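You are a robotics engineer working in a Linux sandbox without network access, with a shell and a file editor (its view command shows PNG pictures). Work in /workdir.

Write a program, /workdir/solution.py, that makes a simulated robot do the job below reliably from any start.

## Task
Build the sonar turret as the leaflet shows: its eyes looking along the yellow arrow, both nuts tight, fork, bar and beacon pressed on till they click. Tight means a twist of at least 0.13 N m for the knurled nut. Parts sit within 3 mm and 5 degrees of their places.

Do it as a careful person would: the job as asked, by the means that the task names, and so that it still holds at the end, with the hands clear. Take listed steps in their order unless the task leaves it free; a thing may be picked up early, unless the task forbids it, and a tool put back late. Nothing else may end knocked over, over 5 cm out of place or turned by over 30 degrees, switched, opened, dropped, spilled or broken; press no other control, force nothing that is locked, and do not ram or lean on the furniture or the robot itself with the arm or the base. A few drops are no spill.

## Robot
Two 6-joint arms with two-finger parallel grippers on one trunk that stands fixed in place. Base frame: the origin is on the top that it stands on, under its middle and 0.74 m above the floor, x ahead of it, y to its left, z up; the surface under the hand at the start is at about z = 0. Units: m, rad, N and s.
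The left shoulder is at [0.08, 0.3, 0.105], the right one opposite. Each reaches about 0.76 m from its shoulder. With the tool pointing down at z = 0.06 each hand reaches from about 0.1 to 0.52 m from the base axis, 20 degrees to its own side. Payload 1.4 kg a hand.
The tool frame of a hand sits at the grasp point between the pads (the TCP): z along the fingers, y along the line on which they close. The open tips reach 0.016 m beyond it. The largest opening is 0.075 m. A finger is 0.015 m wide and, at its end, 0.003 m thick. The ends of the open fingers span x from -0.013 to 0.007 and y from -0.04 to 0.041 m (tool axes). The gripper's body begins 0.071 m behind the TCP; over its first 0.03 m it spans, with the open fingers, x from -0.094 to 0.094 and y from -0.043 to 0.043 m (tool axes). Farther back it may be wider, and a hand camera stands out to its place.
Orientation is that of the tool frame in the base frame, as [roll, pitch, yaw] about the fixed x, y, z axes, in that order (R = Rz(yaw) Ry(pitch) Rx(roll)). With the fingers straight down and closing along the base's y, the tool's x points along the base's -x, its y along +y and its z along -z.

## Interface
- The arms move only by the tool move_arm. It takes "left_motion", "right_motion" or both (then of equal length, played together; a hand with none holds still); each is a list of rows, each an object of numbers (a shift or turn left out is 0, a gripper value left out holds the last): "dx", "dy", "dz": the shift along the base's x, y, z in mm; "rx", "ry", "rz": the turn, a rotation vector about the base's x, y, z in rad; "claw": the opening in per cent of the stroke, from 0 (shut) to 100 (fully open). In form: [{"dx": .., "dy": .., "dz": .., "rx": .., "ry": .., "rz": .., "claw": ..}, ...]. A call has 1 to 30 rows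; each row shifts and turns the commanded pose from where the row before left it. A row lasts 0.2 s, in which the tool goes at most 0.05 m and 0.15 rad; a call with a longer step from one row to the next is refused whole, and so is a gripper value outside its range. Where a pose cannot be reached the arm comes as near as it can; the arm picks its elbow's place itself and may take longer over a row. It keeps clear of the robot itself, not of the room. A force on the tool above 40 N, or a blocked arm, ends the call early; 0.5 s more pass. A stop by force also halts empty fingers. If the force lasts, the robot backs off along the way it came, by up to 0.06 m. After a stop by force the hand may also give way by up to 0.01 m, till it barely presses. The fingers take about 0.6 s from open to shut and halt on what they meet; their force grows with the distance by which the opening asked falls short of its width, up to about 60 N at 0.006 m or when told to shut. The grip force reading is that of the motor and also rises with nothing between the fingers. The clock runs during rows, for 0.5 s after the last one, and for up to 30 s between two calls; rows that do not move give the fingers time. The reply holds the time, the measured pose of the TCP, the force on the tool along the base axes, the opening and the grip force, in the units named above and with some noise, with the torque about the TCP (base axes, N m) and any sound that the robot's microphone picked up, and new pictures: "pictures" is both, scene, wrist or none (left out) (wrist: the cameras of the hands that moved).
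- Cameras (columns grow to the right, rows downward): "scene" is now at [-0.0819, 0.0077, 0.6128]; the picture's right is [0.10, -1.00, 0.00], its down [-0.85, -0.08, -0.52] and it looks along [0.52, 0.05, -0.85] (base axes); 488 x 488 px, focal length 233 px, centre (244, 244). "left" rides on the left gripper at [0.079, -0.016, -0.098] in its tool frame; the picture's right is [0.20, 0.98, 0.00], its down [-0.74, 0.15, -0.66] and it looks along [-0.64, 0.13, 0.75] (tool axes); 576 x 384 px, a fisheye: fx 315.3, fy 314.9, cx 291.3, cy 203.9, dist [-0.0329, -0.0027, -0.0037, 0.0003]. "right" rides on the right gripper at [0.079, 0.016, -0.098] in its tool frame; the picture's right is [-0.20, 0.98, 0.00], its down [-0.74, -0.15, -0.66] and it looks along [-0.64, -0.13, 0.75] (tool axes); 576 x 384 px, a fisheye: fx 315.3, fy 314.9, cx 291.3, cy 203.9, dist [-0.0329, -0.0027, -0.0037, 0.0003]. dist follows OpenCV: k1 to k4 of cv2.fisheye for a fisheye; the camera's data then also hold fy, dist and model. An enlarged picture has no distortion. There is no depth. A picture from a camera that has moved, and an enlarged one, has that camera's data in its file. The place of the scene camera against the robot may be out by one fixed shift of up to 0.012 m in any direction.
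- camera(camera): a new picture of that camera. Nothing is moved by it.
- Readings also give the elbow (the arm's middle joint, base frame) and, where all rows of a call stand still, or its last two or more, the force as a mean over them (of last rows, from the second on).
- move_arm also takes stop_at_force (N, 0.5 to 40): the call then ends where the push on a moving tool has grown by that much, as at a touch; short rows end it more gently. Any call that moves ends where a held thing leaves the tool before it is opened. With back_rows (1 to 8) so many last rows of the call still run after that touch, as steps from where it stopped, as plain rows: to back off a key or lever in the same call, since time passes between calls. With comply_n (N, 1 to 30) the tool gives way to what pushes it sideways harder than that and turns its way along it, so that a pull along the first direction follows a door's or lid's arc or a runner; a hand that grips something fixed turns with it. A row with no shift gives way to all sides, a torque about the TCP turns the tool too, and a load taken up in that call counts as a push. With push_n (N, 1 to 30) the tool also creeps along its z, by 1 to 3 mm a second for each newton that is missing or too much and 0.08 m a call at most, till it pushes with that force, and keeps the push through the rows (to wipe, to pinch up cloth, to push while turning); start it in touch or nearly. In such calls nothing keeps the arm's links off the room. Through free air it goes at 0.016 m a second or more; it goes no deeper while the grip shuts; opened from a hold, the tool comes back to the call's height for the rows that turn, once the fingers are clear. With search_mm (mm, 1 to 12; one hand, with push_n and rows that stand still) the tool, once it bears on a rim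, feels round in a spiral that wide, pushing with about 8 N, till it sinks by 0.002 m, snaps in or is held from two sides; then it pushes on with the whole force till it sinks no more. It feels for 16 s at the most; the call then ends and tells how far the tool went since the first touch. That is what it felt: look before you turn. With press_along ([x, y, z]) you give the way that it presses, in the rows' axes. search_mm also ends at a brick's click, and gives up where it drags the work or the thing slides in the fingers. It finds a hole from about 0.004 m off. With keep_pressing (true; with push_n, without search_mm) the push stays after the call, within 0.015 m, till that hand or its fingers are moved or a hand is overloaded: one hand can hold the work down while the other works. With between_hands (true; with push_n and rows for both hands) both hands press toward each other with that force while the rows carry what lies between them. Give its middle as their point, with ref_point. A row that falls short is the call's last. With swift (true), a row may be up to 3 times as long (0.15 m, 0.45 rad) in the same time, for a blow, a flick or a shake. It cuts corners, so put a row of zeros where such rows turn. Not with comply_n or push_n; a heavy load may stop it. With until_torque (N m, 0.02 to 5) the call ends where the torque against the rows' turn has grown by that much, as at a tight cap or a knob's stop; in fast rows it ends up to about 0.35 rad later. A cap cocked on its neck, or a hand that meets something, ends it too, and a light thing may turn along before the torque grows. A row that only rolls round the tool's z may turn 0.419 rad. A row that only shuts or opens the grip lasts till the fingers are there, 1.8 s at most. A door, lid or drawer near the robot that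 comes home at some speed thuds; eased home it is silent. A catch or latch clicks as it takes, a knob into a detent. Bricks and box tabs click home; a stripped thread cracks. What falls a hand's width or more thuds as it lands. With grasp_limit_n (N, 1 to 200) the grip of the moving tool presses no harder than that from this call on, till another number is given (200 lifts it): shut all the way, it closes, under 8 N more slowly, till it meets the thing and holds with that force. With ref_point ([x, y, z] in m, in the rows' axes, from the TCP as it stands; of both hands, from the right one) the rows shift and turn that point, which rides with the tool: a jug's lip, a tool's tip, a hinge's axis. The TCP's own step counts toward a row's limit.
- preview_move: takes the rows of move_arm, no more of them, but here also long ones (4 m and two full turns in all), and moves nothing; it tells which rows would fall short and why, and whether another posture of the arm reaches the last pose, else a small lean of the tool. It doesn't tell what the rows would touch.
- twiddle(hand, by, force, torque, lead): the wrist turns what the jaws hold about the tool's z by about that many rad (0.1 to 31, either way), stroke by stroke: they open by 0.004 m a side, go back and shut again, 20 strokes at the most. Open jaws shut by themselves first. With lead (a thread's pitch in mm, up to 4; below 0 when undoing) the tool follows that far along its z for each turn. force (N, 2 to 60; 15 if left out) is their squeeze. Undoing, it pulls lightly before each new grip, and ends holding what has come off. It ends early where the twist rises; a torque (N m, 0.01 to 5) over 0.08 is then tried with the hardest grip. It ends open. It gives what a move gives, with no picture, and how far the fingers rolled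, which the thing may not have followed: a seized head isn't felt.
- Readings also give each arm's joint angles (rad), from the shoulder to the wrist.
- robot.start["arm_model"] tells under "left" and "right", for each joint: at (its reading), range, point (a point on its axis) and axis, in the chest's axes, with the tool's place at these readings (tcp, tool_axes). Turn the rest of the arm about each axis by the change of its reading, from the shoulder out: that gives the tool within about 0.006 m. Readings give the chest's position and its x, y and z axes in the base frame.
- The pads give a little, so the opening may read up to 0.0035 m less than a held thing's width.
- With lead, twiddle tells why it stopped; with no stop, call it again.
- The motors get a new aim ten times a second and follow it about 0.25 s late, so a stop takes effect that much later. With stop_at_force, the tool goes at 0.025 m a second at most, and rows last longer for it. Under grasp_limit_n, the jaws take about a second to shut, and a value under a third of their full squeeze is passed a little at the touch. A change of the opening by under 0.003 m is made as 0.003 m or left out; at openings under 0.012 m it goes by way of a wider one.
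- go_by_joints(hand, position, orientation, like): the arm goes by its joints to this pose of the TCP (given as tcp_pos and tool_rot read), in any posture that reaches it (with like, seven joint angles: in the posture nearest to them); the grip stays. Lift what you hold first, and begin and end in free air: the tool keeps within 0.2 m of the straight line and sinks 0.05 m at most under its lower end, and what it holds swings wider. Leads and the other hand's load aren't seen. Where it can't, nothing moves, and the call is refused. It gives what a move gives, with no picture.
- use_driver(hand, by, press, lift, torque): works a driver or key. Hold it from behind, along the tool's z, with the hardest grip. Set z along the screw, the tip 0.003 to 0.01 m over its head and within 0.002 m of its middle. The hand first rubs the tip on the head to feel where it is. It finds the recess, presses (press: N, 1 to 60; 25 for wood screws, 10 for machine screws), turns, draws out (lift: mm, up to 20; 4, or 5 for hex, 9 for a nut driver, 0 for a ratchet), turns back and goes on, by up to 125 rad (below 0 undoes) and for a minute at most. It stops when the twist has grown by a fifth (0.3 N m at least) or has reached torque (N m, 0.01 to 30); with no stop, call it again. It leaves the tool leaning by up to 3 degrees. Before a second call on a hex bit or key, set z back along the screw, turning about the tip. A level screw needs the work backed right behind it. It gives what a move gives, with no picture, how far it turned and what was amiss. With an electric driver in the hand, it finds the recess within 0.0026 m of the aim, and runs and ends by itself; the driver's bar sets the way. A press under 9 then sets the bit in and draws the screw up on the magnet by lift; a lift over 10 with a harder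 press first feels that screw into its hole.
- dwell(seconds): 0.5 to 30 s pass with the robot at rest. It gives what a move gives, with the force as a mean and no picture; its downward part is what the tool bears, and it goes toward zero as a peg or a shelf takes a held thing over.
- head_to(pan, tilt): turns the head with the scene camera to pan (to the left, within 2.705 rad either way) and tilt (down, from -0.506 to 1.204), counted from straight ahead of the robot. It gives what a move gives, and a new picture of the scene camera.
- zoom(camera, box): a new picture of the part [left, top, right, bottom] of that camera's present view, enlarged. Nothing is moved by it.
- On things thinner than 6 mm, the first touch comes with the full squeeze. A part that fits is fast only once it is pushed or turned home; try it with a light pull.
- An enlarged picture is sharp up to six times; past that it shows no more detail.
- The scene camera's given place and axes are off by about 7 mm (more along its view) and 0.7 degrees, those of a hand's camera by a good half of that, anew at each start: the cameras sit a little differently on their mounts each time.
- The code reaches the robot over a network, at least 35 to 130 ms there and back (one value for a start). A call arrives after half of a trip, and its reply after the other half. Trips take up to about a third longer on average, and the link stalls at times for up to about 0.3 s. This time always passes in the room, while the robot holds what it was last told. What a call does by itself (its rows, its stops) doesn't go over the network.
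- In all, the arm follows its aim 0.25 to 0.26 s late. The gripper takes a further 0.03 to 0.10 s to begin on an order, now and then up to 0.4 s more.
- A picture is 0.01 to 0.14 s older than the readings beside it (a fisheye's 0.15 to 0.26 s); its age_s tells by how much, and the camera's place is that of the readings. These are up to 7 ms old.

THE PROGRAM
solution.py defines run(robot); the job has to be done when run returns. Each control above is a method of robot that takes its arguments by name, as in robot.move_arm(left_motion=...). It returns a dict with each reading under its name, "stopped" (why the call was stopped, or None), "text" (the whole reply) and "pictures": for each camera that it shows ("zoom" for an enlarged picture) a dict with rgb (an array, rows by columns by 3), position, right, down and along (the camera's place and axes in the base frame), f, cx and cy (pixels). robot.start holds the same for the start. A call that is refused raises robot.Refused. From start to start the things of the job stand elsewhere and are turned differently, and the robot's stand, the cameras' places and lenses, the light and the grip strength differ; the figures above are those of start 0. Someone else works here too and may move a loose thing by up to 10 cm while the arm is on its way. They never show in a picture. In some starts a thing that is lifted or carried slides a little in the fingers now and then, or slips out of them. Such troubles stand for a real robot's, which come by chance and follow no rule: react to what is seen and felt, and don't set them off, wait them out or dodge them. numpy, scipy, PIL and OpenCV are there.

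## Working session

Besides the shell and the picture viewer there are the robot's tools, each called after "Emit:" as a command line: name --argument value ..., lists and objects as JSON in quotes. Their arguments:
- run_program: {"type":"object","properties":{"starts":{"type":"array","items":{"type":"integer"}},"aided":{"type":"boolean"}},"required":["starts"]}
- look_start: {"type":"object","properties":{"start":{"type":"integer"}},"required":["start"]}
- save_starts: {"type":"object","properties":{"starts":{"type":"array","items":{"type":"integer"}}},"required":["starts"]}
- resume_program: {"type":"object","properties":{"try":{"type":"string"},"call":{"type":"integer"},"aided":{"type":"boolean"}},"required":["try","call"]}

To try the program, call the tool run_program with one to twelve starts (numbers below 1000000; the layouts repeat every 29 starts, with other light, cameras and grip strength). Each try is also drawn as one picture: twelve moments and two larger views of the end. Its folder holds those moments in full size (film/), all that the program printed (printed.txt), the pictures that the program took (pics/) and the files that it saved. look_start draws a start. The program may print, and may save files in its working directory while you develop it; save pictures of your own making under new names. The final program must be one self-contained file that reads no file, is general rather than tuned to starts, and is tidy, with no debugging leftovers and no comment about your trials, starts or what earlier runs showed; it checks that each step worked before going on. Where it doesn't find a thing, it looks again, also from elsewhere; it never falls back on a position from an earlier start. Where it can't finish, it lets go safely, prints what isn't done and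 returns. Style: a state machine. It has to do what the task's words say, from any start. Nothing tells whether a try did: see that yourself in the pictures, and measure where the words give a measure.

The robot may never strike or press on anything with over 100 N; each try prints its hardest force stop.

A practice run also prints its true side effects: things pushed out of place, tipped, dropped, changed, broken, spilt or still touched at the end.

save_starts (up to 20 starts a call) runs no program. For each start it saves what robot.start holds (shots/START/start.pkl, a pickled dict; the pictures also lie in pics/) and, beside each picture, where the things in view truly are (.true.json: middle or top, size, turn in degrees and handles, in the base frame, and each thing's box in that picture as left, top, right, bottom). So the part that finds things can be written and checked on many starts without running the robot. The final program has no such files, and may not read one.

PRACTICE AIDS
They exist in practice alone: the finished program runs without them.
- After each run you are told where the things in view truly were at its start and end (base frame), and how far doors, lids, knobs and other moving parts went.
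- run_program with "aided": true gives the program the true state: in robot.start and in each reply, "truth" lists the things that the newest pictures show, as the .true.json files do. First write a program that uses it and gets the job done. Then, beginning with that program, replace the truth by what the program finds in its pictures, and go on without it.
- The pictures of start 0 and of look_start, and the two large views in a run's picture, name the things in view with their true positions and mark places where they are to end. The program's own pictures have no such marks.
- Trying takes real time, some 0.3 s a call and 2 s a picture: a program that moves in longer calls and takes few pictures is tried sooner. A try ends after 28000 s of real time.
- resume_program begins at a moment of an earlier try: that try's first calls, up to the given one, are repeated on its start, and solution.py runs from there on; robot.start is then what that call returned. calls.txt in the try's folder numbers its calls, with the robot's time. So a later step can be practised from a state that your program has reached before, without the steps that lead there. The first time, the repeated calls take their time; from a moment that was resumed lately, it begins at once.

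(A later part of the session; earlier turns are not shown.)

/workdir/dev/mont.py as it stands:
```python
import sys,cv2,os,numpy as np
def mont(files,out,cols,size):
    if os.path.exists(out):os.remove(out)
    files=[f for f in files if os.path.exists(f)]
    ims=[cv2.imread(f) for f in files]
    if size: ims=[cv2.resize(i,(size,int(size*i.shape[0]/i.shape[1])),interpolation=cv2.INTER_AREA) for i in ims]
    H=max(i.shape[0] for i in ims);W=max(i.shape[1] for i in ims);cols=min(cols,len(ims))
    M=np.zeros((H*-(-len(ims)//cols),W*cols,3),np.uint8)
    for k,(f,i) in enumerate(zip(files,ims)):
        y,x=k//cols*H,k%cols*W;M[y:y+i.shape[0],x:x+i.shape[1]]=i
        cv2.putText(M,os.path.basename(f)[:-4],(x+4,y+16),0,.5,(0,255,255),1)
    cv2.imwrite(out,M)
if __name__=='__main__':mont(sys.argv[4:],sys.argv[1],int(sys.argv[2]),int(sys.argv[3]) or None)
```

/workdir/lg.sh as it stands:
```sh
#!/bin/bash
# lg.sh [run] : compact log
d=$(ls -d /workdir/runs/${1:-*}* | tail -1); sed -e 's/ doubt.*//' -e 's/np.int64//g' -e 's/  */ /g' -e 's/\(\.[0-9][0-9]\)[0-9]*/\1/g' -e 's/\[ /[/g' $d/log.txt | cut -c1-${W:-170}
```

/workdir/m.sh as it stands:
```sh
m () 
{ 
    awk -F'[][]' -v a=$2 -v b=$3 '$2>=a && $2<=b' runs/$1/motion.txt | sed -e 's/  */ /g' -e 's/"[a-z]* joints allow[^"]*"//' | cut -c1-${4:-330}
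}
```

```bash
cd /workdir; W=170 ./lg.sh 068_start181 | grep -v 'twist' | awk -F'[][]' '$2>=33 && $2<=135' | cut -c1-170 | head -130
```

```text
[34] checkpoint fork
[34] == search the fork t=38 cpu=7
[42] find servo [267. 501. 10.] up[0. -1. -0.01] yaw 34
[42] find plate [289. 397. 24.] up[0.01 0.06 1. ] yaw 90
[42] find nut [335. 194. 11.] up[0.08 0.05 1. ] yaw -2
[42] find nut NOT FOUND
[42] find fork [99. 194. 7.] up[0.01 0.99 0.13] yaw 74
[42] find sensor [128. 268. 13.] up[0.03 1. 0.02] yaw -13
[42] find bar [391. 398. 11.] up[0. -0.02 1. ] yaw 89
[42] find beacon [114. 31. 11.] up[0.19 0.98 -0.11] yaw -157
[42] find nut NOT FOUND
[44] find nut NOT FOUND
[44] find nut NOT FOUND
[46] find nut [333. 201. 11.] up[0.07 -0. 1. ] yaw 2
[46] == fetch the fork t=48 cpu=10
[46] plan 0.94 left (4, 40) toolz [-0.37 0.11 -0.92] stops 0
[49] see fork 0.87 e [-6.9 -0.48 -4.07 0.13 -0.7 1.63]
[49] identify fork True [97. 193. 7.] up[0.03 0.99 0.13] yaw 76
[51] see fork 0.83 e [0.89 -0.79 -1.43 -0.3 0.2 0.19]
[54] PRINT fetch: the fingers do not get round the fork
[54] == recover the fork t=57 cpu=10
[56] == fetch the fork t=59 cpu=10
[56] plan 3.93 left (4, 40) toolz [-0.37 0.11 -0.92] stops 0
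[59] see fork 0.87 e [-0.46 0.69 0.33 0.04 0.79 0.21]
[59] identify fork True [97. 193. 7.] up[0.02 0.99 0.13] yaw 76
[61] see fork 0.84 e [0.83 -0.59 -0.81 -0.21 -0.01 0.07]
[64] PRINT fetch: the fingers do not get round the fork
[64] == recover the fork t=67 cpu=11
[66] == fetch the fork t=69 cpu=11
[66] plan 6.97 left (6, 40) toolz [-0.37 0.11 -0.92] stops 36
[70] see fork 0.87 e [-0.87 0.77 0.67 0.25 0.87 0.08]
[70] identify fork True [97. 193. 7.] up[0.02 0.99 0.12] yaw 76
[73] see fork 0.85 e [0.69 -0.57 -0.64 0.18 0.04 0.13]
[76] PRINT fetch: the fingers do not get round the fork
[76] == recover the fork t=80 cpu=13
[78] == fetch the fork t=82 cpu=13
[78] plan 10.02 left (6, 40) toolz [-0.38 0.11 -0.92] stops 36
[82] see fork 0.87 e [-1.17 0.58 0.14 0.02 0.58 -0.04]
[82] identify fork True [97. 193. 7.] up[0.02 0.99 0.12] yaw 76
[84] see fork 0.84 e [0.82 -0.31 -0.66 0.08 -0.24 0.22]
[87] PRINT fetch: the fingers do not get round the fork
[87] == recover the fork t=92 cpu=15
[89] == settle the servo t=95 cpu=15
[94] see foot 0.50 e [-2.03 0.96 -5.01 1.07 -2.48 1.32]
[95] find foot NOT FOUND
[95] find foot NOT FOUND
[95] identify foot False [327. 281. 21.] up[0.01 -0.04 1. ] yaw 11
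[95] checkpoint servo
[95] == search the servo t=102 cpu=19
[104] find foot [324. 279. 14.] up[0. 0. 1.] yaw 10
[104] find servo [267. 501. 10.] up[0. -1. -0.01] yaw 34
[104] find plate [289. 397. 24.] up[0.01 0.06 1. ] yaw 90
[104] find nut [335. 194. 11.] up[0.08 0.05 1. ] yaw -2
[104] find nut NOT FOUND
[104] find fork NOT FOUND
[104] find sensor [128. 268. 13.] up[0.03 1. 0.02] yaw -13
[104] find bar [391. 398. 11.] up[0. -0.02 1. ] yaw 89
[104] find beacon [114. 31. 11.] up[0.19 0.98 -0.11] yaw -157
[104] == settle the servo t=109 cpu=21
[106] move_arm {} stopped in row 17 (left hand): the held thing left the tool; the commanded pose is now the measured one []
[106] PRINT settle: the left arm was stopped: stopped in row 17 (left hand): the held thing left the tool; the commanded pose is now the measured one
[106] == recover the servo t=118 cpu=22
[108] == settle the servo t=120 cpu=22
[110] see foot 0.74 e [2.18 3.95 -2. -0.3 0.08 1.79]
[110] identify foot True [325. 280. 14.] up[0. 0. 1.] yaw 11
[113] see foot 0.69 e [-2.07 0.7 -5.17 -0.23 0.81 -0.07]
[114] move_arm {} stopped in row 3 (left hand): the force on the tool passed its limit at 43 N (the readings are from after the stop); the commanded pose is now the measu
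[114] PRINT settle: the left arm was stopped: stopped in row 3 (left hand): the force on the tool passed its limit at 43 N (the readings are from after the stop); the com
[114] == recover the servo t=126 cpu=23
[115] move_arm {} None ['stops so far: 1, the hardest at 43 N']
[116] move_arm {} None ['stops so far: 1, the hardest at 43 N']
[116] == fetch the servo t=129 cpu=23
[116] plan 6.47 left (9, 39) toolz [0.22 -0.33 -0.92] stops 108
[117] move_arm {} None ['stops so far: 1, the hardest at 43 N']
[118] move_arm {} None ['stops so far: 1, the hardest at 43 N']
[119] see servo 0.86 e [-4.32 4.99 -1.25 2.02 2.1 1.24]
[119] identify servo True [266. 503. 10.] up[-0.01 -1. 0.04] yaw 35
[120] move_arm {} None ['stops so far: 1, the hardest at 43 N']
[121] see servo 0.76 e [1.02 1.39 -0.42 -0.66 -1.02 -0.01]
[122] move_arm {} None ['stops so far: 1, the hardest at 43 N']
[123] move_arm {} None ['stops so far: 1, the hardest at 43 N']
[124] move_arm {} None ['stops so far: 1, the hardest at 43 N']
[124] PRINT fetch: the fingers do not get round the servo
[124] == recover the servo t=141 cpu=26
[125] move_arm {} None ['stops so far: 1, the hardest at 43 N']
[126] move_arm {} None ['stops so far: 1, the hardest at 43 N']
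[126] == fetch the servo t=144 cpu=26
[126] plan 9.06 left (8, 12) toolz [-0.02 0.02 -1. ] stops 108
[127] move_arm {} None ['stops so far: 1, the hardest at 43 N']
[128] move_arm {} None ['stops so far: 1, the hardest at 43 N']
[129] see servo 0.82 e [5.48 0.74 2.96 0.02 -0.03 -0.1 ]
[129] identify servo True [267. 503. 10.] up[-0.01 -1. 0.02] yaw 36
[130] move_arm {} None ['stops so far: 1, the hardest at 43 N']
[131] see servo 0.81 e [2.38 -0.18 0.4 0.08 -0.26 -0.15]
[132] move_arm {} None ['stops so far: 1, the hardest at 43 N']
[133] move_arm {} None ['stops so far: 1, the hardest at 43 N']
[134] move_arm {} None ['stops so far: 1, the hardest at 43 N']
[135] move_arm {} None ['stops so far: 1, the hardest at 43 N']
[135] shut 53.3/54.0
```

```bash
cd /workdir; cat dev/p8_robot.py
```

```text
from p5_kin import *
from p7_belief import *


# ---------------------------------------------------------------- the robot's cameras and arms

STROKE = 0.075
ROW_KEYS, ROW_UNITS = ('dx', 'dy', 'dz', 'rx', 'ry', 'rz'), np.repeat([MM, 1], 3)
DRAWN_BACK, PARKED = np.array([(0, -0.6, 0, 1.4, 0, 0), (0, -0.35, -0.85, 1.2, 0, 0)])

# Sections of a finger along the tool's z: z, front x, back x, inner y, outer y.
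FINGER = np.array([(16, 7, -4.73, -0.18, 2.77), (-4.24, 5.89, -22.79, 0.28, 6.78), (-36, 6.59, -53.78, 2.8, 17.26),
                   (-49, 7, -97, 4, 26)])


class Trouble(Exception):
    """A step did not go as it should."""


@functools.lru_cache(8)
def finger_shape(width):
    solids = []
    for s in SIDES:
        corners = [[(x, s * (width / MM / 2 + y), z) for x, y in
                    ((front, inner), (front, outer), (back, inner), (back, inner + 1.5))]
                   for z, front, back, inner, outer in FINGER]
        solids += [Solid(a + b, 'black') for a, b in zip(corners, corners[1:])]
    return Shape(solids, floor=-24 * MM)


def read_tool(reply, side):
    return pose(Rotation.from_euler('xyz', reply[side + '_tool_rot']).as_matrix(), reply[side + '_tcp_pos'])


def straight_rows(step, pace=0.045):
    """Equal rows for a shift and a turn, each shifting by no more than the pace."""
    n = int(max(norm(step[:3]) / pace, norm(step[3:]) / 0.145)) + 1
    return [dict(zip(ROW_KEYS, (step / ROW_UNITS / n).tolist()))] * n


def rows_through(poses):
    return [row for A, B in zip(poses, poses[1:]) for row in straight_rows(difference(B, A))]


class Link:
    """The line to the robot; keeps the arms' readings fresh and counts the snaps that are heard."""

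    def __init__(self, robot):
        self.robot, self.arms, self.reply, self.snaps = robot, [], robot.start, 0

    def __call__(self, control, **arguments):
        try:
            self.reply = getattr(self.robot, control)(**arguments)
        except self.robot.Refused as refusal:
            raise Trouble(f'{control} was refused: {refusal}')
        self.snaps += any(sound in str(self.reply.get('heard')) for sound in ('snap', 'click'))
        for arm in self.arms if control != 'zoom' else ():
            arm.read(self.reply)
        return self.reply


class Fingers(Frame):
    name = 'fingers'

    @property
    def shape(self):
        return finger_shape(self.parent.width)


class HandCamera(Frame):
    def __init__(self, belief, arm, picture):
        super().__init__(belief, arm, inv(arm.read_pose) @ camera_pose(picture), spreads(3.5, 0.35))
        self.arm, self.bias = arm, 0.0
        self.focal, self.centre = np.array([picture['f'], picture['fy']]), np.array([picture['cx'], picture['cy']])
        self.distortion, self.size = picture['dist'], np.array(picture['rgb'].shape[1::-1])

    def pixels(self, seen):
        """Of points in the camera's frame, in its fisheye picture."""
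        angle = np.arctan2(norm(seen[..., :2]), seen[..., 2])[..., None]
        bent = angle * (1 + sum(k * angle ** (2 * i + 2) for i, k in enumerate(self.distortion)))
        return self.centre + self.focal * bent * unit(seen[..., :2])

    def view(self, points, margin):
        """An enlarged picture of the points, with a margin (m) round them."""
        seen = apply(inv(self.pose), points)
        pixels = np.clip(self.pixels(seen), 0, self.size)
        low, high = pixels.min(0), pixels.max(0)
        side = np.clip((high - low).max() + 2 * margin * self.focal[0] / norm(seen).min(), 160, self.size[1])
        corner = np.clip((low + high - side) / 2, 0, self.size - side)
        bounds = [*corner.tolist(), *(corner + side).tolist()]
        picture = self.arm.link('zoom', camera=self.arm.side, box=bounds)['pictures']['zoom']
        view = View(picture, self.pose, self.bias)
        self.bias = view.bias
        return view


class Arm(Frame):
    """The frame is the tool's. Each joint is off its reading by a fixed amount, by play that
    changes as it moves, and by a flex that grows with its load's lever."""

    OFFSET = np.array([1.5, 1.5, 1.5, 1.5, 1.5, 3.5]) * DEG
    PLAY = np.array([0.15, 0.15, 0.15, 0.3, 0.3, 0.4]) * DEG
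    FLEX, FLEX_SPREAD = np.full(6, 3 * DEG), np.full(6, 2 * DEG)
    WEIGHT_AT = np.array([-0.044, 0, -0.11])
    STIFFNESS = np.array([80, 80, 80, 10, 10, 10])

    def __init__(self, belief, stand, link, side):
        self.link, self.side, self.base = link, side, BASES[side]
        self.errors = np.array([np.zeros(6), np.zeros(6), self.FLEX])
        self.q = inverse(self.base, read_tool(link.reply, side))
        super().__init__(belief, stand, None, np.diag(np.square(np.r_[self.OFFSET, self.PLAY, self.FLEX_SPREAD])))
        self.read(link.reply)
        self.command, self.gripping, self.refused = self.read_pose, False, []
        link.arms.append(self)
        self.camera = HandCamera(belief, self, link.reply['pictures'][side])
        self.fingers = Fingers(belief, self, np.eye(4), spreads(0, 0), finger_shape(STROKE).centre)

    def read(self, reply):
        self.read_pose, self.width = read_tool(reply, self.side), reply[self.side + '_grip_width']
        q = inverse(self.base, self.read_pose)
        q = np.where(np.isnan(q), self.q, q)
        travel = np.maximum(np.abs(q - self.q) - 0.001, 0)
        kept = np.exp(-(travel + 0.2 * travel.max()) / 0.1)
        play = np.arange(6, 12) + self.slots.start
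        self.belief.P[play] *= kept[:, None]
        self.belief.P[:, play] *= kept
        self.belief.P[play, play] += (1 - kept ** 2) * self.PLAY ** 2
        self.errors[1] *= kept
        self.q, self.levers = q, self.levers_at(q)
        self.correct(np.zeros(18))

    def levers_at(self, q):
        frames = joint_frames(self.base, q)
        return -jacobian(frames, apply(frames[-1], self.WEIGHT_AT))[2]

    def bend(self, levers):
        return self.errors[0] + self.errors[1] + self.errors[2] * levers

    def correct(self, step):
        self.errors += step.reshape(3, 6)
        self.frames = joint_frames(self.base, self.q + self.bend(self.levers))
        self.local = self.frames[-1]

    def own_slope(self, point):
        J = jacobian(self.parent.pose @ self.frames, point)
        return np.c_[J, J, J * self.levers]

    def posture(self, T):
        """The readings at which the tool truly has the pose, or each of a stack of poses."""
        q = inverse(self.base, inv(self.parent.pose) @ T)
        return q - self.bend(self.levers_at(q) if q.ndim == 1 else self.levers)

    def skeleton(self, q):
        """The joints' frames in the room at these readings."""
        return self.parent.pose @ joint_frames(self.base, q + self.bend(self.levers))

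    def send(self, rows, **options):
        return self.link('move_arm', **{self.side + '_motion': rows}, **options)

    def play(self, rows, **options):
        """Runs rows; gives the last reply."""
        for batch in (rows[first:first + 30] for first in range(0, len(rows), 30)):
            reply = self.send(batch, **options)
            if reply['stopped']:
                self.command = self.read_pose
                raise Trouble(f"the {self.side} arm was stopped: {reply['stopped']}")
            if 'leant on' in reply['text']:
                self.back_off(batch)
                raise Trouble(f'the {self.side} arm touched something')
            for row in batch:
                self.command = nudge(self.command, np.array([row.get(key, 0) for key in ROW_KEYS]) * ROW_UNITS)
        return reply

    def back_off(self, rows):
        """Takes back rows that have left the arm leaning on something, and shuns that posture from now on."""
        if 'leant on' in self.send([{}] * 2)['text']:
            self.refused.append(self.q)
            self.send([{key: -row.get(key, 0) for key in ROW_KEYS} for row in rows[::-1]])
        self.command = self.read_pose

    def move(self, rows, **options):
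        """Runs rows in free air. Where they end is what later presses are reckoned from."""
        self.play(rows, **options)
        self.command = self.read_pose

    def follow(self, postures):
        """Goes by its joints through the postures, with a breath at each."""
        rows = []
        for a, b in zip([self.q] + postures, postures):
            poses = forward(self.base, np.linspace(a, b, 21))
            steps = np.array([difference(B, A) for A, B in zip(poses, poses[1:])])
            n = int(21 * max(norm(steps[:, :3]).max() / 0.045, norm(steps[:, 3:]).max() / 0.14)) + 1
            rows += rows_through(forward(self.base, np.linspace(a, b, n + 1))) + [{}]
        self.move(rows)
        if not self.is_at(postures[-1]):
            raise Trouble(f'the {self.side} arm fell short')

    def is_at(self, q):
        missed = difference(forward(self.base, q), self.read_pose)
        return norm(missed[:3]) < 0.035 and norm(missed[3:]) < 0.2

    def way_to(self, T):
        """The shift and turn, as read, that bring the tool truly to the pose."""
        q = self.posture(T)
        if leeway(q) < -0.01:
            raise Trouble(f"a pose is out of the {self.side} arm's reach")
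        return difference(forward(self.base, q), self.read_pose)

    def glide(self, T, within=1.5 * MM, pace=15 * MM, tries=3):
        """Goes straight to the pose, and again by what it missed. Gives what it misses in the end."""
        for left in range(tries, -1, -1):
            step = self.way_to(T)
            missed = max(norm(step[:3]), 0.04 * norm(step[3:]))
            if not left and missed > 4 * MM and 'would meet' in self.link.reply['text']:
                self.refused.append(self.posture(T))
            if missed < within or not left:
                return missed
            self.move(straight_rows(step, pace) + [{}])

    def strained(self, T, force, point):
        """The command under which the tool, at the pose, presses with a force (a vector) at a point."""
        q = self.posture(T)
        if leeway(q) < -0.01:
            raise Trouble(f"a pose is out of the {self.side} arm's reach")
        return forward(self.base, q + force @ jacobian(self.skeleton(q), point)[:3] / self.STIFFNESS)

    def press(self, T, force=ORIGIN, point=ORIGIN, pace=4 * MM):
        """Makes for the pose without minding what it misses, to press there with the force."""
        return self.play(straight_rows(difference(self.strained(T, force, point), self.command), pace) + [{}] * 2)

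    def trace(self, poses, forces, point, **options):
        """Presses on its way through the poses, one a row."""
        commands = [self.strained(T, force, point) for T, force in zip(poses, forces)]
        return self.play(rows_through([self.command] + commands) + [{}] * 2, **options)

    def open(self, width):
        if self.gripping or abs(width - self.width) > 1.5 * MM:
            self.gripping = False
            self.move([{'claw': 100 * min(width / STROKE, 1)}])

    def shut(self, force, width):
        """Grips a thing of the width."""
        self.gripping = True
        self.play([{'claw': 0}], grasp_limit_n=force)
        if not -4 * MM < self.width - width < 2.5 * MM:
            raise Trouble(f'the {self.side} fingers closed to {self.width / MM:.0f} mm, not {width / MM:.0f} mm')
```

```bash
cd /workdir; . ./m.sh; m 068_start181 49 56 330; m 068_start181 84 90 330; ls runs/068_start181/fits | head -60 | tr '\n' ' '
```

```text
[50] l n3 t53.3 q [-0.66 0.06 0.76 1.15 -0.12 -0.37] off [ 1. -0.4 0.2 -0.1 -0.2 -0.1] w69.9 F [1.5, -0.2, 0.4] []
[52] l n2 t54.5 q [-0.66 0.07 0.77 1.12 -0.12 -0.38] off [-1.2 0.5 2.4 0.2 0. 0.1] w69.9 F [-0.2, 0.0, 2.3] []
[53] l n3 t55.7 q [-0.66 0.07 0.77 1.12 -0.12 -0.38] off [-0.8 0.1 7.6 0.4 0.2 0.3] w69.9 F [2.0, -2.1, 11.5] []
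[54] l n2 t56.7 q [-0.66 0.08 0.77 1.12 -0.12 -0.38] off [ 0.1 -0.5 6.7 0.4 0.2 0.3] w69.9 F [4.1, -2.9, 14.8] []
[55] l n2 t57.7 q [-0.66 0.08 0.77 1.12 -0.12 -0.38] off [0. 0. 0. 0. 0. 0.] w69.9 F [3.2, -2.6, 15.6] []
[56] l n3 t59.0 q [-0.66 0.07 0.77 1.13 -0.12 -0.38] off [ -1.6 1.5 -16.9 -0.2 0. -0.3] w69.9 F [-0.1, -0.9, 0.2] []
[85] l n2 t90.3 q [-0.64 0.09 0.75 1.14 -0.13 -0.36] off [ 1.1 -0.4 2.1 0. 0.3 0.1] w69.9 F [-1.9, -0.6, 1.9] []
[86] l n3 t91.5 q [-0.65 0.09 0.75 1.14 -0.13 -0.37] off [ 1. -1.1 7.5 0.1 0.3 0. ] w69.9 F [1.3, -1.2, 10.5] []
[87] l n2 t92.5 q [-0.65 0.09 0.75 1.13 -0.12 -0.37] off [ 1.5 -1.7 6.3 0.2 -0.1 0.1] w69.9 F [4.5, -3.8, 16.4] []
[88] l n2 t93.5 q [-0.65 0.09 0.76 1.13 -0.12 -0.37] off [0. 0.3 0. 0. 0. 0.1] w69.9 F [4.7, -3.9, 16.4] []
[89] l n3 t94.8 q [-0.65 0.08 0.75 1.14 -0.12 -0.37] off [ -1.7 2.4 -16.1 -0. -0. 0. ] w69.9 F [1.9, -1.2, -2.2] []
[90] l n2 t96.4 q [-0.65 0.06 0.74 1.19 -0.12 -0.37] off [-1.2 1.1 -1.2 0.2 0.3 -0.2] w69.9 F [-0.3, 0.3, -1.2] []
013_1fingers.jpg 014_2foot.jpg 017_3fingers.jpg 018_4foot.jpg 018_4foot.pk 021_5fingers.jpg 022_6foot.jpg 025_7foot.jpg 049_8fork.jpg 051_9fork.jpg 059_0fork.jpg 061_1fork.jpg 070_2fork.jpg 073_3fork.jpg 082_4fork.jpg 084_5fork.jpg 094_6foot.jpg 094_6foot.pk 110_7foot.jpg 113_8foot.jpg 119_9servo.jpg 121_0servo.jpg 129_1servo.jpg 131_2servo.jpg 137_3servo.jpg 145_4servo.jpg 149_5servo.jpg 151_6servo.jpg 157_7servo.jpg 164_8servo.jpg 168_9servo.jpg 170_0servo.jpg 175_1servo.jpg 177_2foot.jpg 179_3foot.jpg 179_4servo.jpg 192_5servo.jpg 195_6servo.jpg 198_7servo.jpg 203_8servo.jpg 205_9foot.jpg 207_0foot.jpg 207_1servo.jpg 211_2foot.jpg 211_3servo.jpg 215_4foot.jpg 215_5servo.jpg 219_6foot.jpg 219_7servo.jpg 224_8foot.jpg 224_9servo.jpg 228_0foot.jpg 228_1servo.jpg 231_2foot.jpg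 231_3servo.jpg 235_4foot.jpg 235_5servo.jpg 240_6foot.jpg 240_7servo.jpg 244_8foot.jpg 
```

```bash
cd /workdir; W=170 ./lg.sh 068_start210 | grep -v 'twist' | awk -F'[][]' '$2>=33 && $2<=125' | grep -v 'find ' | cut -c1-170 | head -90; W=170 ./lg.sh 068_start94 | grep -v 'twist' | awk -F'[][]' '$2>=33 && $2<=125' | grep -v 'find ' | cut -c1-170 | head -70
```

```text
[44] == fetch the fork t=55 cpu=11
[44] plan 1.69 left (6, 40) toolz [-0.37 0.12 -0.92] stops 0
[47] see fork 0.86 e [-0.92 -2.15 3.42 -0.74 -0.24 0.25]
[47] identify fork True [106. 207. 7.] up[0.01 0.99 0.14] yaw 74
[49] see fork 0.86 e [-0.38 0.91 1.15 0.04 0.17 -0.26]
[52] shut 57.0/57.8
[53] == deliver the fork t=66 cpu=12
[54] see fork 0.75 e [-1.38 0.27 1.15 -0.74 -1.22 -0.17]
[54] == put_back the fork t=66 cpu=12
[54] set_down fork [73. 540. 10.] up[0. 0.99 0.17] yaw 104 toolz [-0.36 -0.09 -0.93]
[61] see fork 0.63 e [1.35 0.96 -1.79 -0.23 2.27 0.35]
[63] see fork 0.86 e [-0.67 -0.62 3.36 -0.93 -0.28 -0.15]
[63] identify fork True [76. 542. 10.] up[0.01 1. -0.08] yaw 105
[63] == fetch the second nut t=77 cpu=13
[63] plan 2.12 left (13, 14) toolz [-0.16 -0.38 -0.91] stops 0
[66] see nut 0.47 e [4.18 3.56 2.55 -1.98 9.48 -2.48]
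[68] see nut 0.84 e [-0.95 -0.82 -0.7 -8.41 9.89 1.89]
[68] identify nut True [128. 415. 0.] up[-0.01 0.02 1. ] yaw 3
[68] checkpoint nut
[68] == fetch the second nut t=83 cpu=15
[68] plan 0.48 left (3, 2) toolz [-0.26 0.07 -0.96] stops 0
[70] see nut 0.79 e [-0.04 -0.07 -0.53 -0.43 0.75 -3.11]
[70] identify nut True [128. 415. 0.] up[-0.02 0.02 1. ] yaw 3
[72] see nut 0.82 e [-0.11 0.14 1.14 -0.03 0.02 -1.08]
[75] shut 18.9/19.5
[76] == deliver the second nut t=93 cpu=17
[77] see nut 0.83 e [-0.48 0. 0.75 -0.4 -0.08 0.13]
[77] == put_back the second nut t=93 cpu=17
[77] set_down nut [284. 190. 15.] up[-0.02 0.02 1. ] yaw -87 toolz [0.07 0.27 -0.96]
[84] see nut 0.76 e [0.61 0.26 -2.62 -0.6 -0.66 -0.35]
[84] identify nut True [285. 191. 15.] up[-0.01 0.03 1. ] yaw -87
[84] == fetch the sensor t=105 cpu=18
[84] plan inf left (0, 0) toolz [0.23 0.97 -0.01] stops 108
[84] == dislodge the sensor t=105 cpu=19
[86] see sensor 0.78 e [0.32 -0.18 -0.79 -2.7 1.27 1. ]
[86] identify sensor True [136. 283. 13.] up[0.03 1. 0.06] yaw -12
[86] checkpoint sensor
[86] == fetch the sensor t=111 cpu=20
[86] plan inf left (0, 0) toolz [0.22 0.97 -0.06] stops 108
[86] == dislodge the sensor t=111 cpu=21
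[89] see sensor 0.83 e [0.31 2.31 -1.69 3.87 0.67 -0.05]
[89] identify sensor True [136. 284. 12.] up[0. 1. -0.] yaw -13
[89] shove sensor [-2.88 -99.75 0. 0. -0. -45.69] toolz [-0.58 0.33 -0.74]
[95] see sensor 0.29 e [-6.46 19.33 8.4 1.29 3.47 -165.94]
[97] see sensor 0.82 e [0.07 -0.42 0.09 0.61 -0.43 -0.06]
[97] identify sensor True [127. 214. 13.] up[0.01 1. -0. ] yaw -88
[97] == settle the servo t=129 cpu=24
[101] see foot 0.76 e [0.01 0.73 -0.88 0.55 -0. 0.09]
[101] identify foot True [332. 292. 13.] up[0.01 -0. 1. ] yaw 10
[103] see foot 0.73 e [-0.22 -0.22 -0.6 0.12 0.12 -0.06]
[106] shut 27.0/27.2
[108] see foot 0.74 e [0.07 0.38 0.91 0.23 0.08 -0.02]
[108] set_down foot [289. 288. 14.] up[0. 0. 1.] yaw 0 toolz [0. -0. -1.]
[116] see foot 0.75 e [1.13 -0.13 -0.79 0.4 -0.28 -0.36]
[116] identify foot True [290. 288. 14.] up[0.01 0.01 1. ] yaw -0
[116] checkpoint servo
[116] == settle the servo t=151 cpu=26
[116] == fetch the servo t=151 cpu=26
[116] plan 6.50 left (9, 39) toolz [0.22 -0.31 -0.93] stops 108
[119] see servo 0.76 e [-0.78 0.07 0.13 1.7 2.33 0.14]
[119] identify servo True [276. 517. 10.] up[-0. -1. 0.05] yaw 34
[121] see servo 0.72 e [0.92 -2.05 -0.13 -1.91 -1.59 -0.22]
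[125] shut 53.3/54.0
[49] == fetch the second nut t=67 cpu=12
[49] plan 0.50 left (3, 2) toolz [-0.29 0.1 -0.95] stops 0
[52] see nut 0.77 e [0.43 1.47 4.3 -1.29 -1.71 1.72]
[52] identify nut True [130. 410. 0.] up[-0.01 0.01 1. ] yaw -0
[54] see nut 0.82 e [-1.36 -0.09 2.76 0.04 0.34 -1.17]
[58] shut 18.5/19.5
[59] == deliver the second nut t=81 cpu=14
[60] see nut 0.75 e [0.22 0.75 2.56 0.44 -0.97 -0.8 ]
[60] == put_back the second nut t=81 cpu=14
[60] set_down nut [100. 542. 4.] up[-0. 0.01 1. ] yaw 59 toolz [-0.2 -0.19 -0.96]
[67] see nut 0.80 e [-0.86 -0.18 -1.71 -0.36 0.2 1.41]
[67] identify nut True [100. 542. 2.] up[-0.01 0.01 1. ] yaw 59
[67] checkpoint nut
[67] == fetch the fork t=91 cpu=15
[67] plan 1.76 left (6, 40) toolz [-0.36 0.12 -0.92] stops 0
[70] see fork 0.82 e [-3.2 -4.3 3.07 -0.38 1.86 -0.64]
[70] identify fork True [107. 205. 8.] up[0.01 0.99 0.11] yaw 73
[72] see fork 0.79 e [-0.9 0.38 1.4 -0.21 0.31 0.1 ]
[76] shut 57.0/57.8
[77] == deliver the fork t=104 cpu=15
[78] see fork 0.78 e [-0.46 1.03 1.15 0.98 -0.94 0.25]
[78] == put_back the fork t=104 cpu=16
[78] set_down fork [212. 463. 22.] up[0.02 0.99 0.12] yaw 43 toolz [-0.27 0.3 -0.92]
[85] see fork 0.57 e [1.61 -1.47 -1.81 -7.31 -3.71 -0.14]
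[87] see fork 0.87 e [-0.49 0.04 1.97 -0.29 0.14 -0.07]
[87] identify fork True [213. 461. 22.] up[0.01 1. -0.08] yaw 44
[87] checkpoint fork
[87] == fetch the sensor t=117 cpu=17
[87] plan inf left (0, 0) toolz [0.24 0.97 -0.01] stops 108
[87] == dislodge the sensor t=117 cpu=18
[89] see sensor 0.85 e [-0.19 -1.65 -1.22 -3.52 1.89 -0.03]
[89] identify sensor True [139. 280. 12.] up[0.03 1. 0.08] yaw -14
[89] checkpoint sensor
[89] == fetch the sensor t=123 cpu=19
[89] plan inf left (0, 0) toolz [0.24 0.97 -0.08] stops 108
[89] == dislodge the sensor t=123 cpu=20
[92] see sensor 0.78 e [-1.15 -1.62 -1.44 4.08 0.67 0.45]
[92] identify sensor True [137. 279. 12.] up[-0. 1. 0.01] yaw -14
[92] shove sensor [-0. -94.5 0. 0. 0. 0. ] toolz [-0.5 0. -0.87]
[99] see sensor 0.18 e [1.35 -0.11 -1.03 -1.58 3.69 175.75]
[100] identify sensor False [137. 189. 12.] up[-0. 1. 0.01] yaw -14
[100] == settle the servo t=141 cpu=22
[104] see foot 0.77 e [-3.06 2.95 0.32 0.73 -0.48 0.45]
[104] identify foot True [336. 287. 11.] up[0.02 -0. 1. ] yaw 9
[106] see foot 0.72 e [-1.61 -0.88 0.13 -0.08 -0.01 -0.01]
[110] shut 26.9/27.2
[112] see foot 0.71 e [-0.79 0.87 0.9 0.37 -0.6 0.58]
[112] set_down foot [291. 273. 14.] up[0. 0. 1.] yaw 15 toolz [-0.01 -0.01 -1. ]
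[120] see foot 0.78 e [-0.26 1.54 -1.96 0.47 -1.33 -0.25]
[120] identify foot True [292. 275. 13.] up[0.03 -0. 1. ] yaw 15
[120] checkpoint servo
[120] == settle the servo t=165 cpu=24
[120] == fetch the servo t=165 cpu=24
[120] plan 6.52 left (9, 39) toolz [0.22 -0.32 -0.92] stops 108
[123] see servo 0.88 e [0.29 -3.3 1.1 0.39 -0.82 -0.57]
[123] identify servo True [279. 512. 11.] up[0.02 -1. -0.01] yaw 33
[125] see servo 0.84 e [0.71 -1.42 0.62 0.04 0.1 -0.15]
```

```bash
cd /workdir; . ./m.sh; m 068_start181 89 94 200; python dev/mont.py pics/m.png 3 520 runs/068_start181/fits/049_8fork.jpg runs/068_start181/fits/051_9fork.jpg runs/068_start181/fits/061_1fork.jpg runs/068_start181/fits/084_5fork.jpg runs/068_start181/fits/094_6foot.jpg runs/068_start210/fits/049*fork.jpg
```

```text
[89] l n3 t94.8 q [-0.65 0.08 0.75 1.14 -0.12 -0.37] off [ -1.7 2.4 -16.1 -0. -0. 0. ] w69.9 F [1.9, -1.2, -2.2] []
[90] l n2 t96.4 q [-0.65 0.06 0.74 1.19 -0.12 -0.37] off [-1.2 1.1 -1.2 0.2 0.3 -0.2] w69.9 F [-0.3, 0.3, -1.2] []
[91] l n1 t97.4 q [-0.65 0.05 0.74 1.19 -0.13 -0.36] off [ 0.7 -0.1 0.7 -0.4 -0.2 -0.1] w56.6 F [-0.2, -0.7, 0.6] []
[92] l n2 t98.4 q [-0.65 0.04 0.73 1.21 -0.12 -0.36] off [-1. 0.8 -0.8 0.2 0.1 -0. ] w56.6 F [-1.0, 0.1, -0.9] []
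[93] l n13 t101.8 q [ 0.01 0.17 0.23 1.14 -0.02 -0.16] off [ 4.4 0.1 5.6 0.1 -1.2 0.1] w56.6 F [2.1, 0.6, 2.9] []
```

View /workdir/pics/m.png

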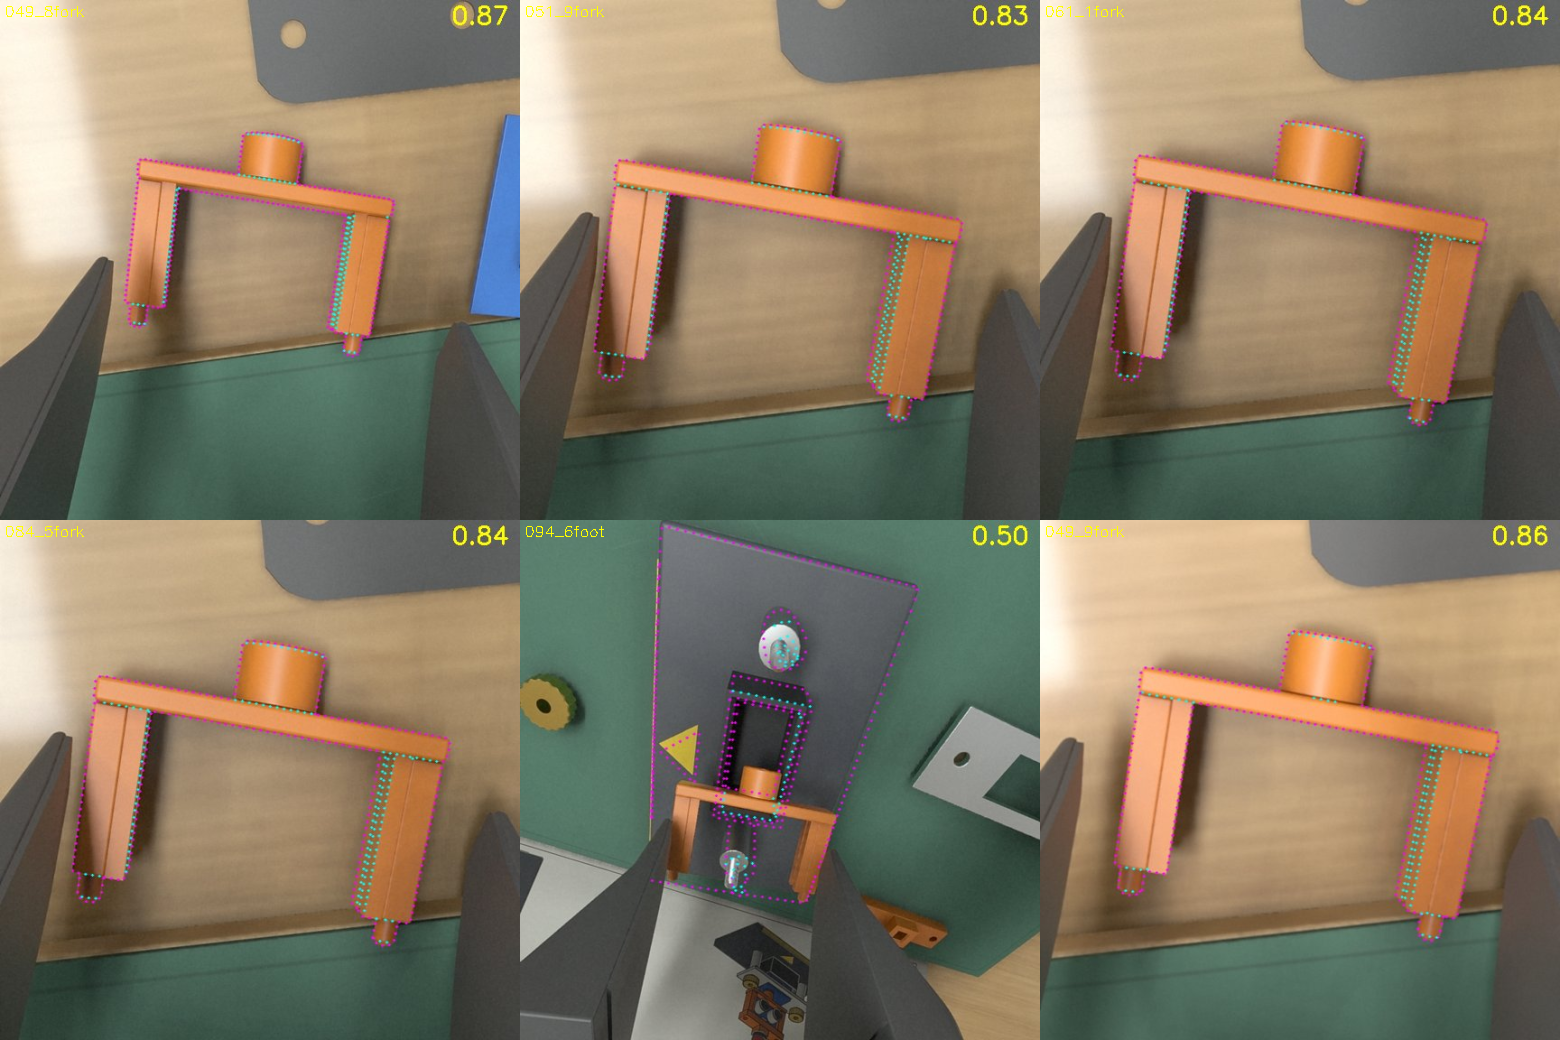

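```bash
cd /workdir; W=170 ./lg.sh 068_start181 | awk -F'[][]' '$2>=11 && $2<=34' | grep -v 'find '; W=170 ./lg.sh 068_start210 | awk -F'[][]' '$2>=11 && $2<=34' | grep -v 'find '; python dev/mont.py pics/m.png 3 520 runs/068_start181/fits/0[12]*fingers.jpg runs/068_start210/fits/0[12]*fingers.jpg; cat dev/p7_belief.py
```

```text
[11] == measure the fork t=9 cpu=4
[13] see fingers 0.54 e [0.63 -2.98 1.14 -0.06 -0.03 -0.05]
[14] see foot 0.76 e [4.6 15.93 -19.22 0.44 3.69 1.16]
[17] see fingers 0.35 e [0.07 0.8 0.06 0.33 -0.65 -0.65]
[18] see foot 0.57 e [-1.82 -4.36 -0.25 0.16 -0.99 -0.29]
[21] see fingers 0.48 e [-0.06 -0.57 0.69 0.05 0.11 -0.08]
[22] see foot 0.83 e [-6.16 5.1 -2.06 0.93 -1.26 0.54]
[25] see foot 0.74 e [6.94 -1.03 7.59 -2.34 -0.49 -0.83]
[34] checkpoint fork
[34] == search the fork t=38 cpu=7
[11] see fingers 0.88 e [10.86 1.83 0.49 0.06 0.04 0.09]
[12] see foot 0.76 e [-9.98 -1.09 -12.88 0.41 2.33 2.14]
[15] see fingers 0.72 e [-0.17 0.21 -0.85 -0.31 -0.26 0.03]
[16] see foot 0.74 e [-1.5 0.08 -2.76 -0.94 -0.04 0.12]
[19] see fingers 0.83 e [-0.2 0.24 0.17 0.13 0.01 0.1 ]
[20] see foot 0.68 e [-1.04 -0.22 0.86 0.65 0.3 -0.01]
[23] see foot 0.74 e [0.88 -0.72 2.73 -1.17 -0.29 -0.22]
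[30] checkpoint fork
[30] == search the fork t=38 cpu=7
from p6_find import *


# ---------------------------------------------------------------- what is believed about all poses

class Belief:
    """A Kalman filter over the errors of all frames: the arms, the cameras and the parts."""

    def __init__(self):
        self.frames, self.P = [], np.zeros((0, 0))

    def add(self, frame, covariance):
        self.frames.append(frame)
        self.P = block_diag(self.P, covariance)
        return slice(len(self.P) - len(covariance), len(self.P))

    def doubt(self, base, frame):
        """The covariance of a frame's pose against another's, in the room's axes."""
        H = frame.slope(frame.middle) - base.slope(frame.middle)
        return H @ self.P @ H.T

    def measure(self, base, frame, T, noise, rest=0.0):
        """Takes in that the frame stands at T, nudged by rest, if base is where it is believed."""
        relative = inv(base.pose) @ T @ shift(frame.pivot)
        applied = np.zeros(len(self.P))
        for _ in range(3):
            H = frame.slope(frame.middle) - base.slope(frame.middle)
            gain = np.linalg.solve(H @ self.P @ H.T + noise, H @ self.P).T
            error = difference(base.pose @ relative, frame.pose @ shift(frame.pivot)) + rest
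            step = gain @ (error + H @ applied) - applied
            applied += step
            for each in self.frames:
                each.correct(step[each.slots])
        kept = np.eye(len(self.P)) - gain @ H
        self.P = kept @ self.P @ kept.T + gain @ noise @ gain.T


class Frame:
    """An uncertain pose that rides on a parent frame. Its errors count in its own axes, about its pivot."""

    def __init__(self, belief, parent, local, covariance, pivot=ORIGIN):
        self.belief, self.parent, self.local, self.pivot = belief, parent, local, pivot
        self.slots = belief.add(self, covariance)

    @property
    def pose(self):
        return self.parent.pose @ self.local if self.parent else self.local

    @property
    def known(self):
        return True

    @property
    def middle(self):
        return apply(self.pose, self.pivot)

    def own_slope(self, point):
        R = self.pose[:3, :3]
        return np.block([[R, np.cross(R.T, point - self.middle).T], [0 * R, R]])

    def slope(self, point):
        """How a point of the frame shifts, and the frame turns, with each of the belief's errors."""
        H = self.parent.slope(point) if self.parent else np.zeros((6, len(self.belief.P)))
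        H[:, self.slots] += self.own_slope(point)
        return H

    def correct(self, step):
        self.local = self.local @ shift(step[:3]) @ turn(step[3:], self.pivot)

    def loosen(self, covariance):
        """Adds doubt, given in the room's axes."""
        back = self.own_slope(self.middle).T
        self.belief.P[self.slots, self.slots] += back @ covariance @ back.T

    def attach(self, parent):
        """Lets it ride on another frame from where it is."""
        before, T = self.slope(self.middle), self.pose
        self.parent, self.local = parent, inv(parent.pose) @ T
        change = np.eye(len(self.belief.P))
        change[self.slots] += self.own_slope(self.middle).T @ (before - self.slope(self.middle))
        self.belief.P = change @ self.belief.P @ change.T

    def put(self, parent, T, covariance):
        """Forgets where it was."""
        self.parent, self.local = parent, inv(parent.pose) @ T
        self.belief.P[self.slots] = self.belief.P[:, self.slots] = 0
        self.loosen(covariance)


class Part(Frame):
    def __init__(self, belief, name):
        self.name, self.kind, self.shape, self.examined = name, KINDS[name], SHAPES[name], False
        super().__init__(belief, None, np.eye(4), spreads(0, 0), self.shape.centre)

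    @property
    def known(self):
        return bool(self.parent) and self.parent.known

    def put(self, parent, T, covariance):
        super().put(parent, T, covariance)
        self.examined = False

    def lose(self):
        """Keeps only the place where it was last."""
        self.parent, self.local = None, self.pose
```

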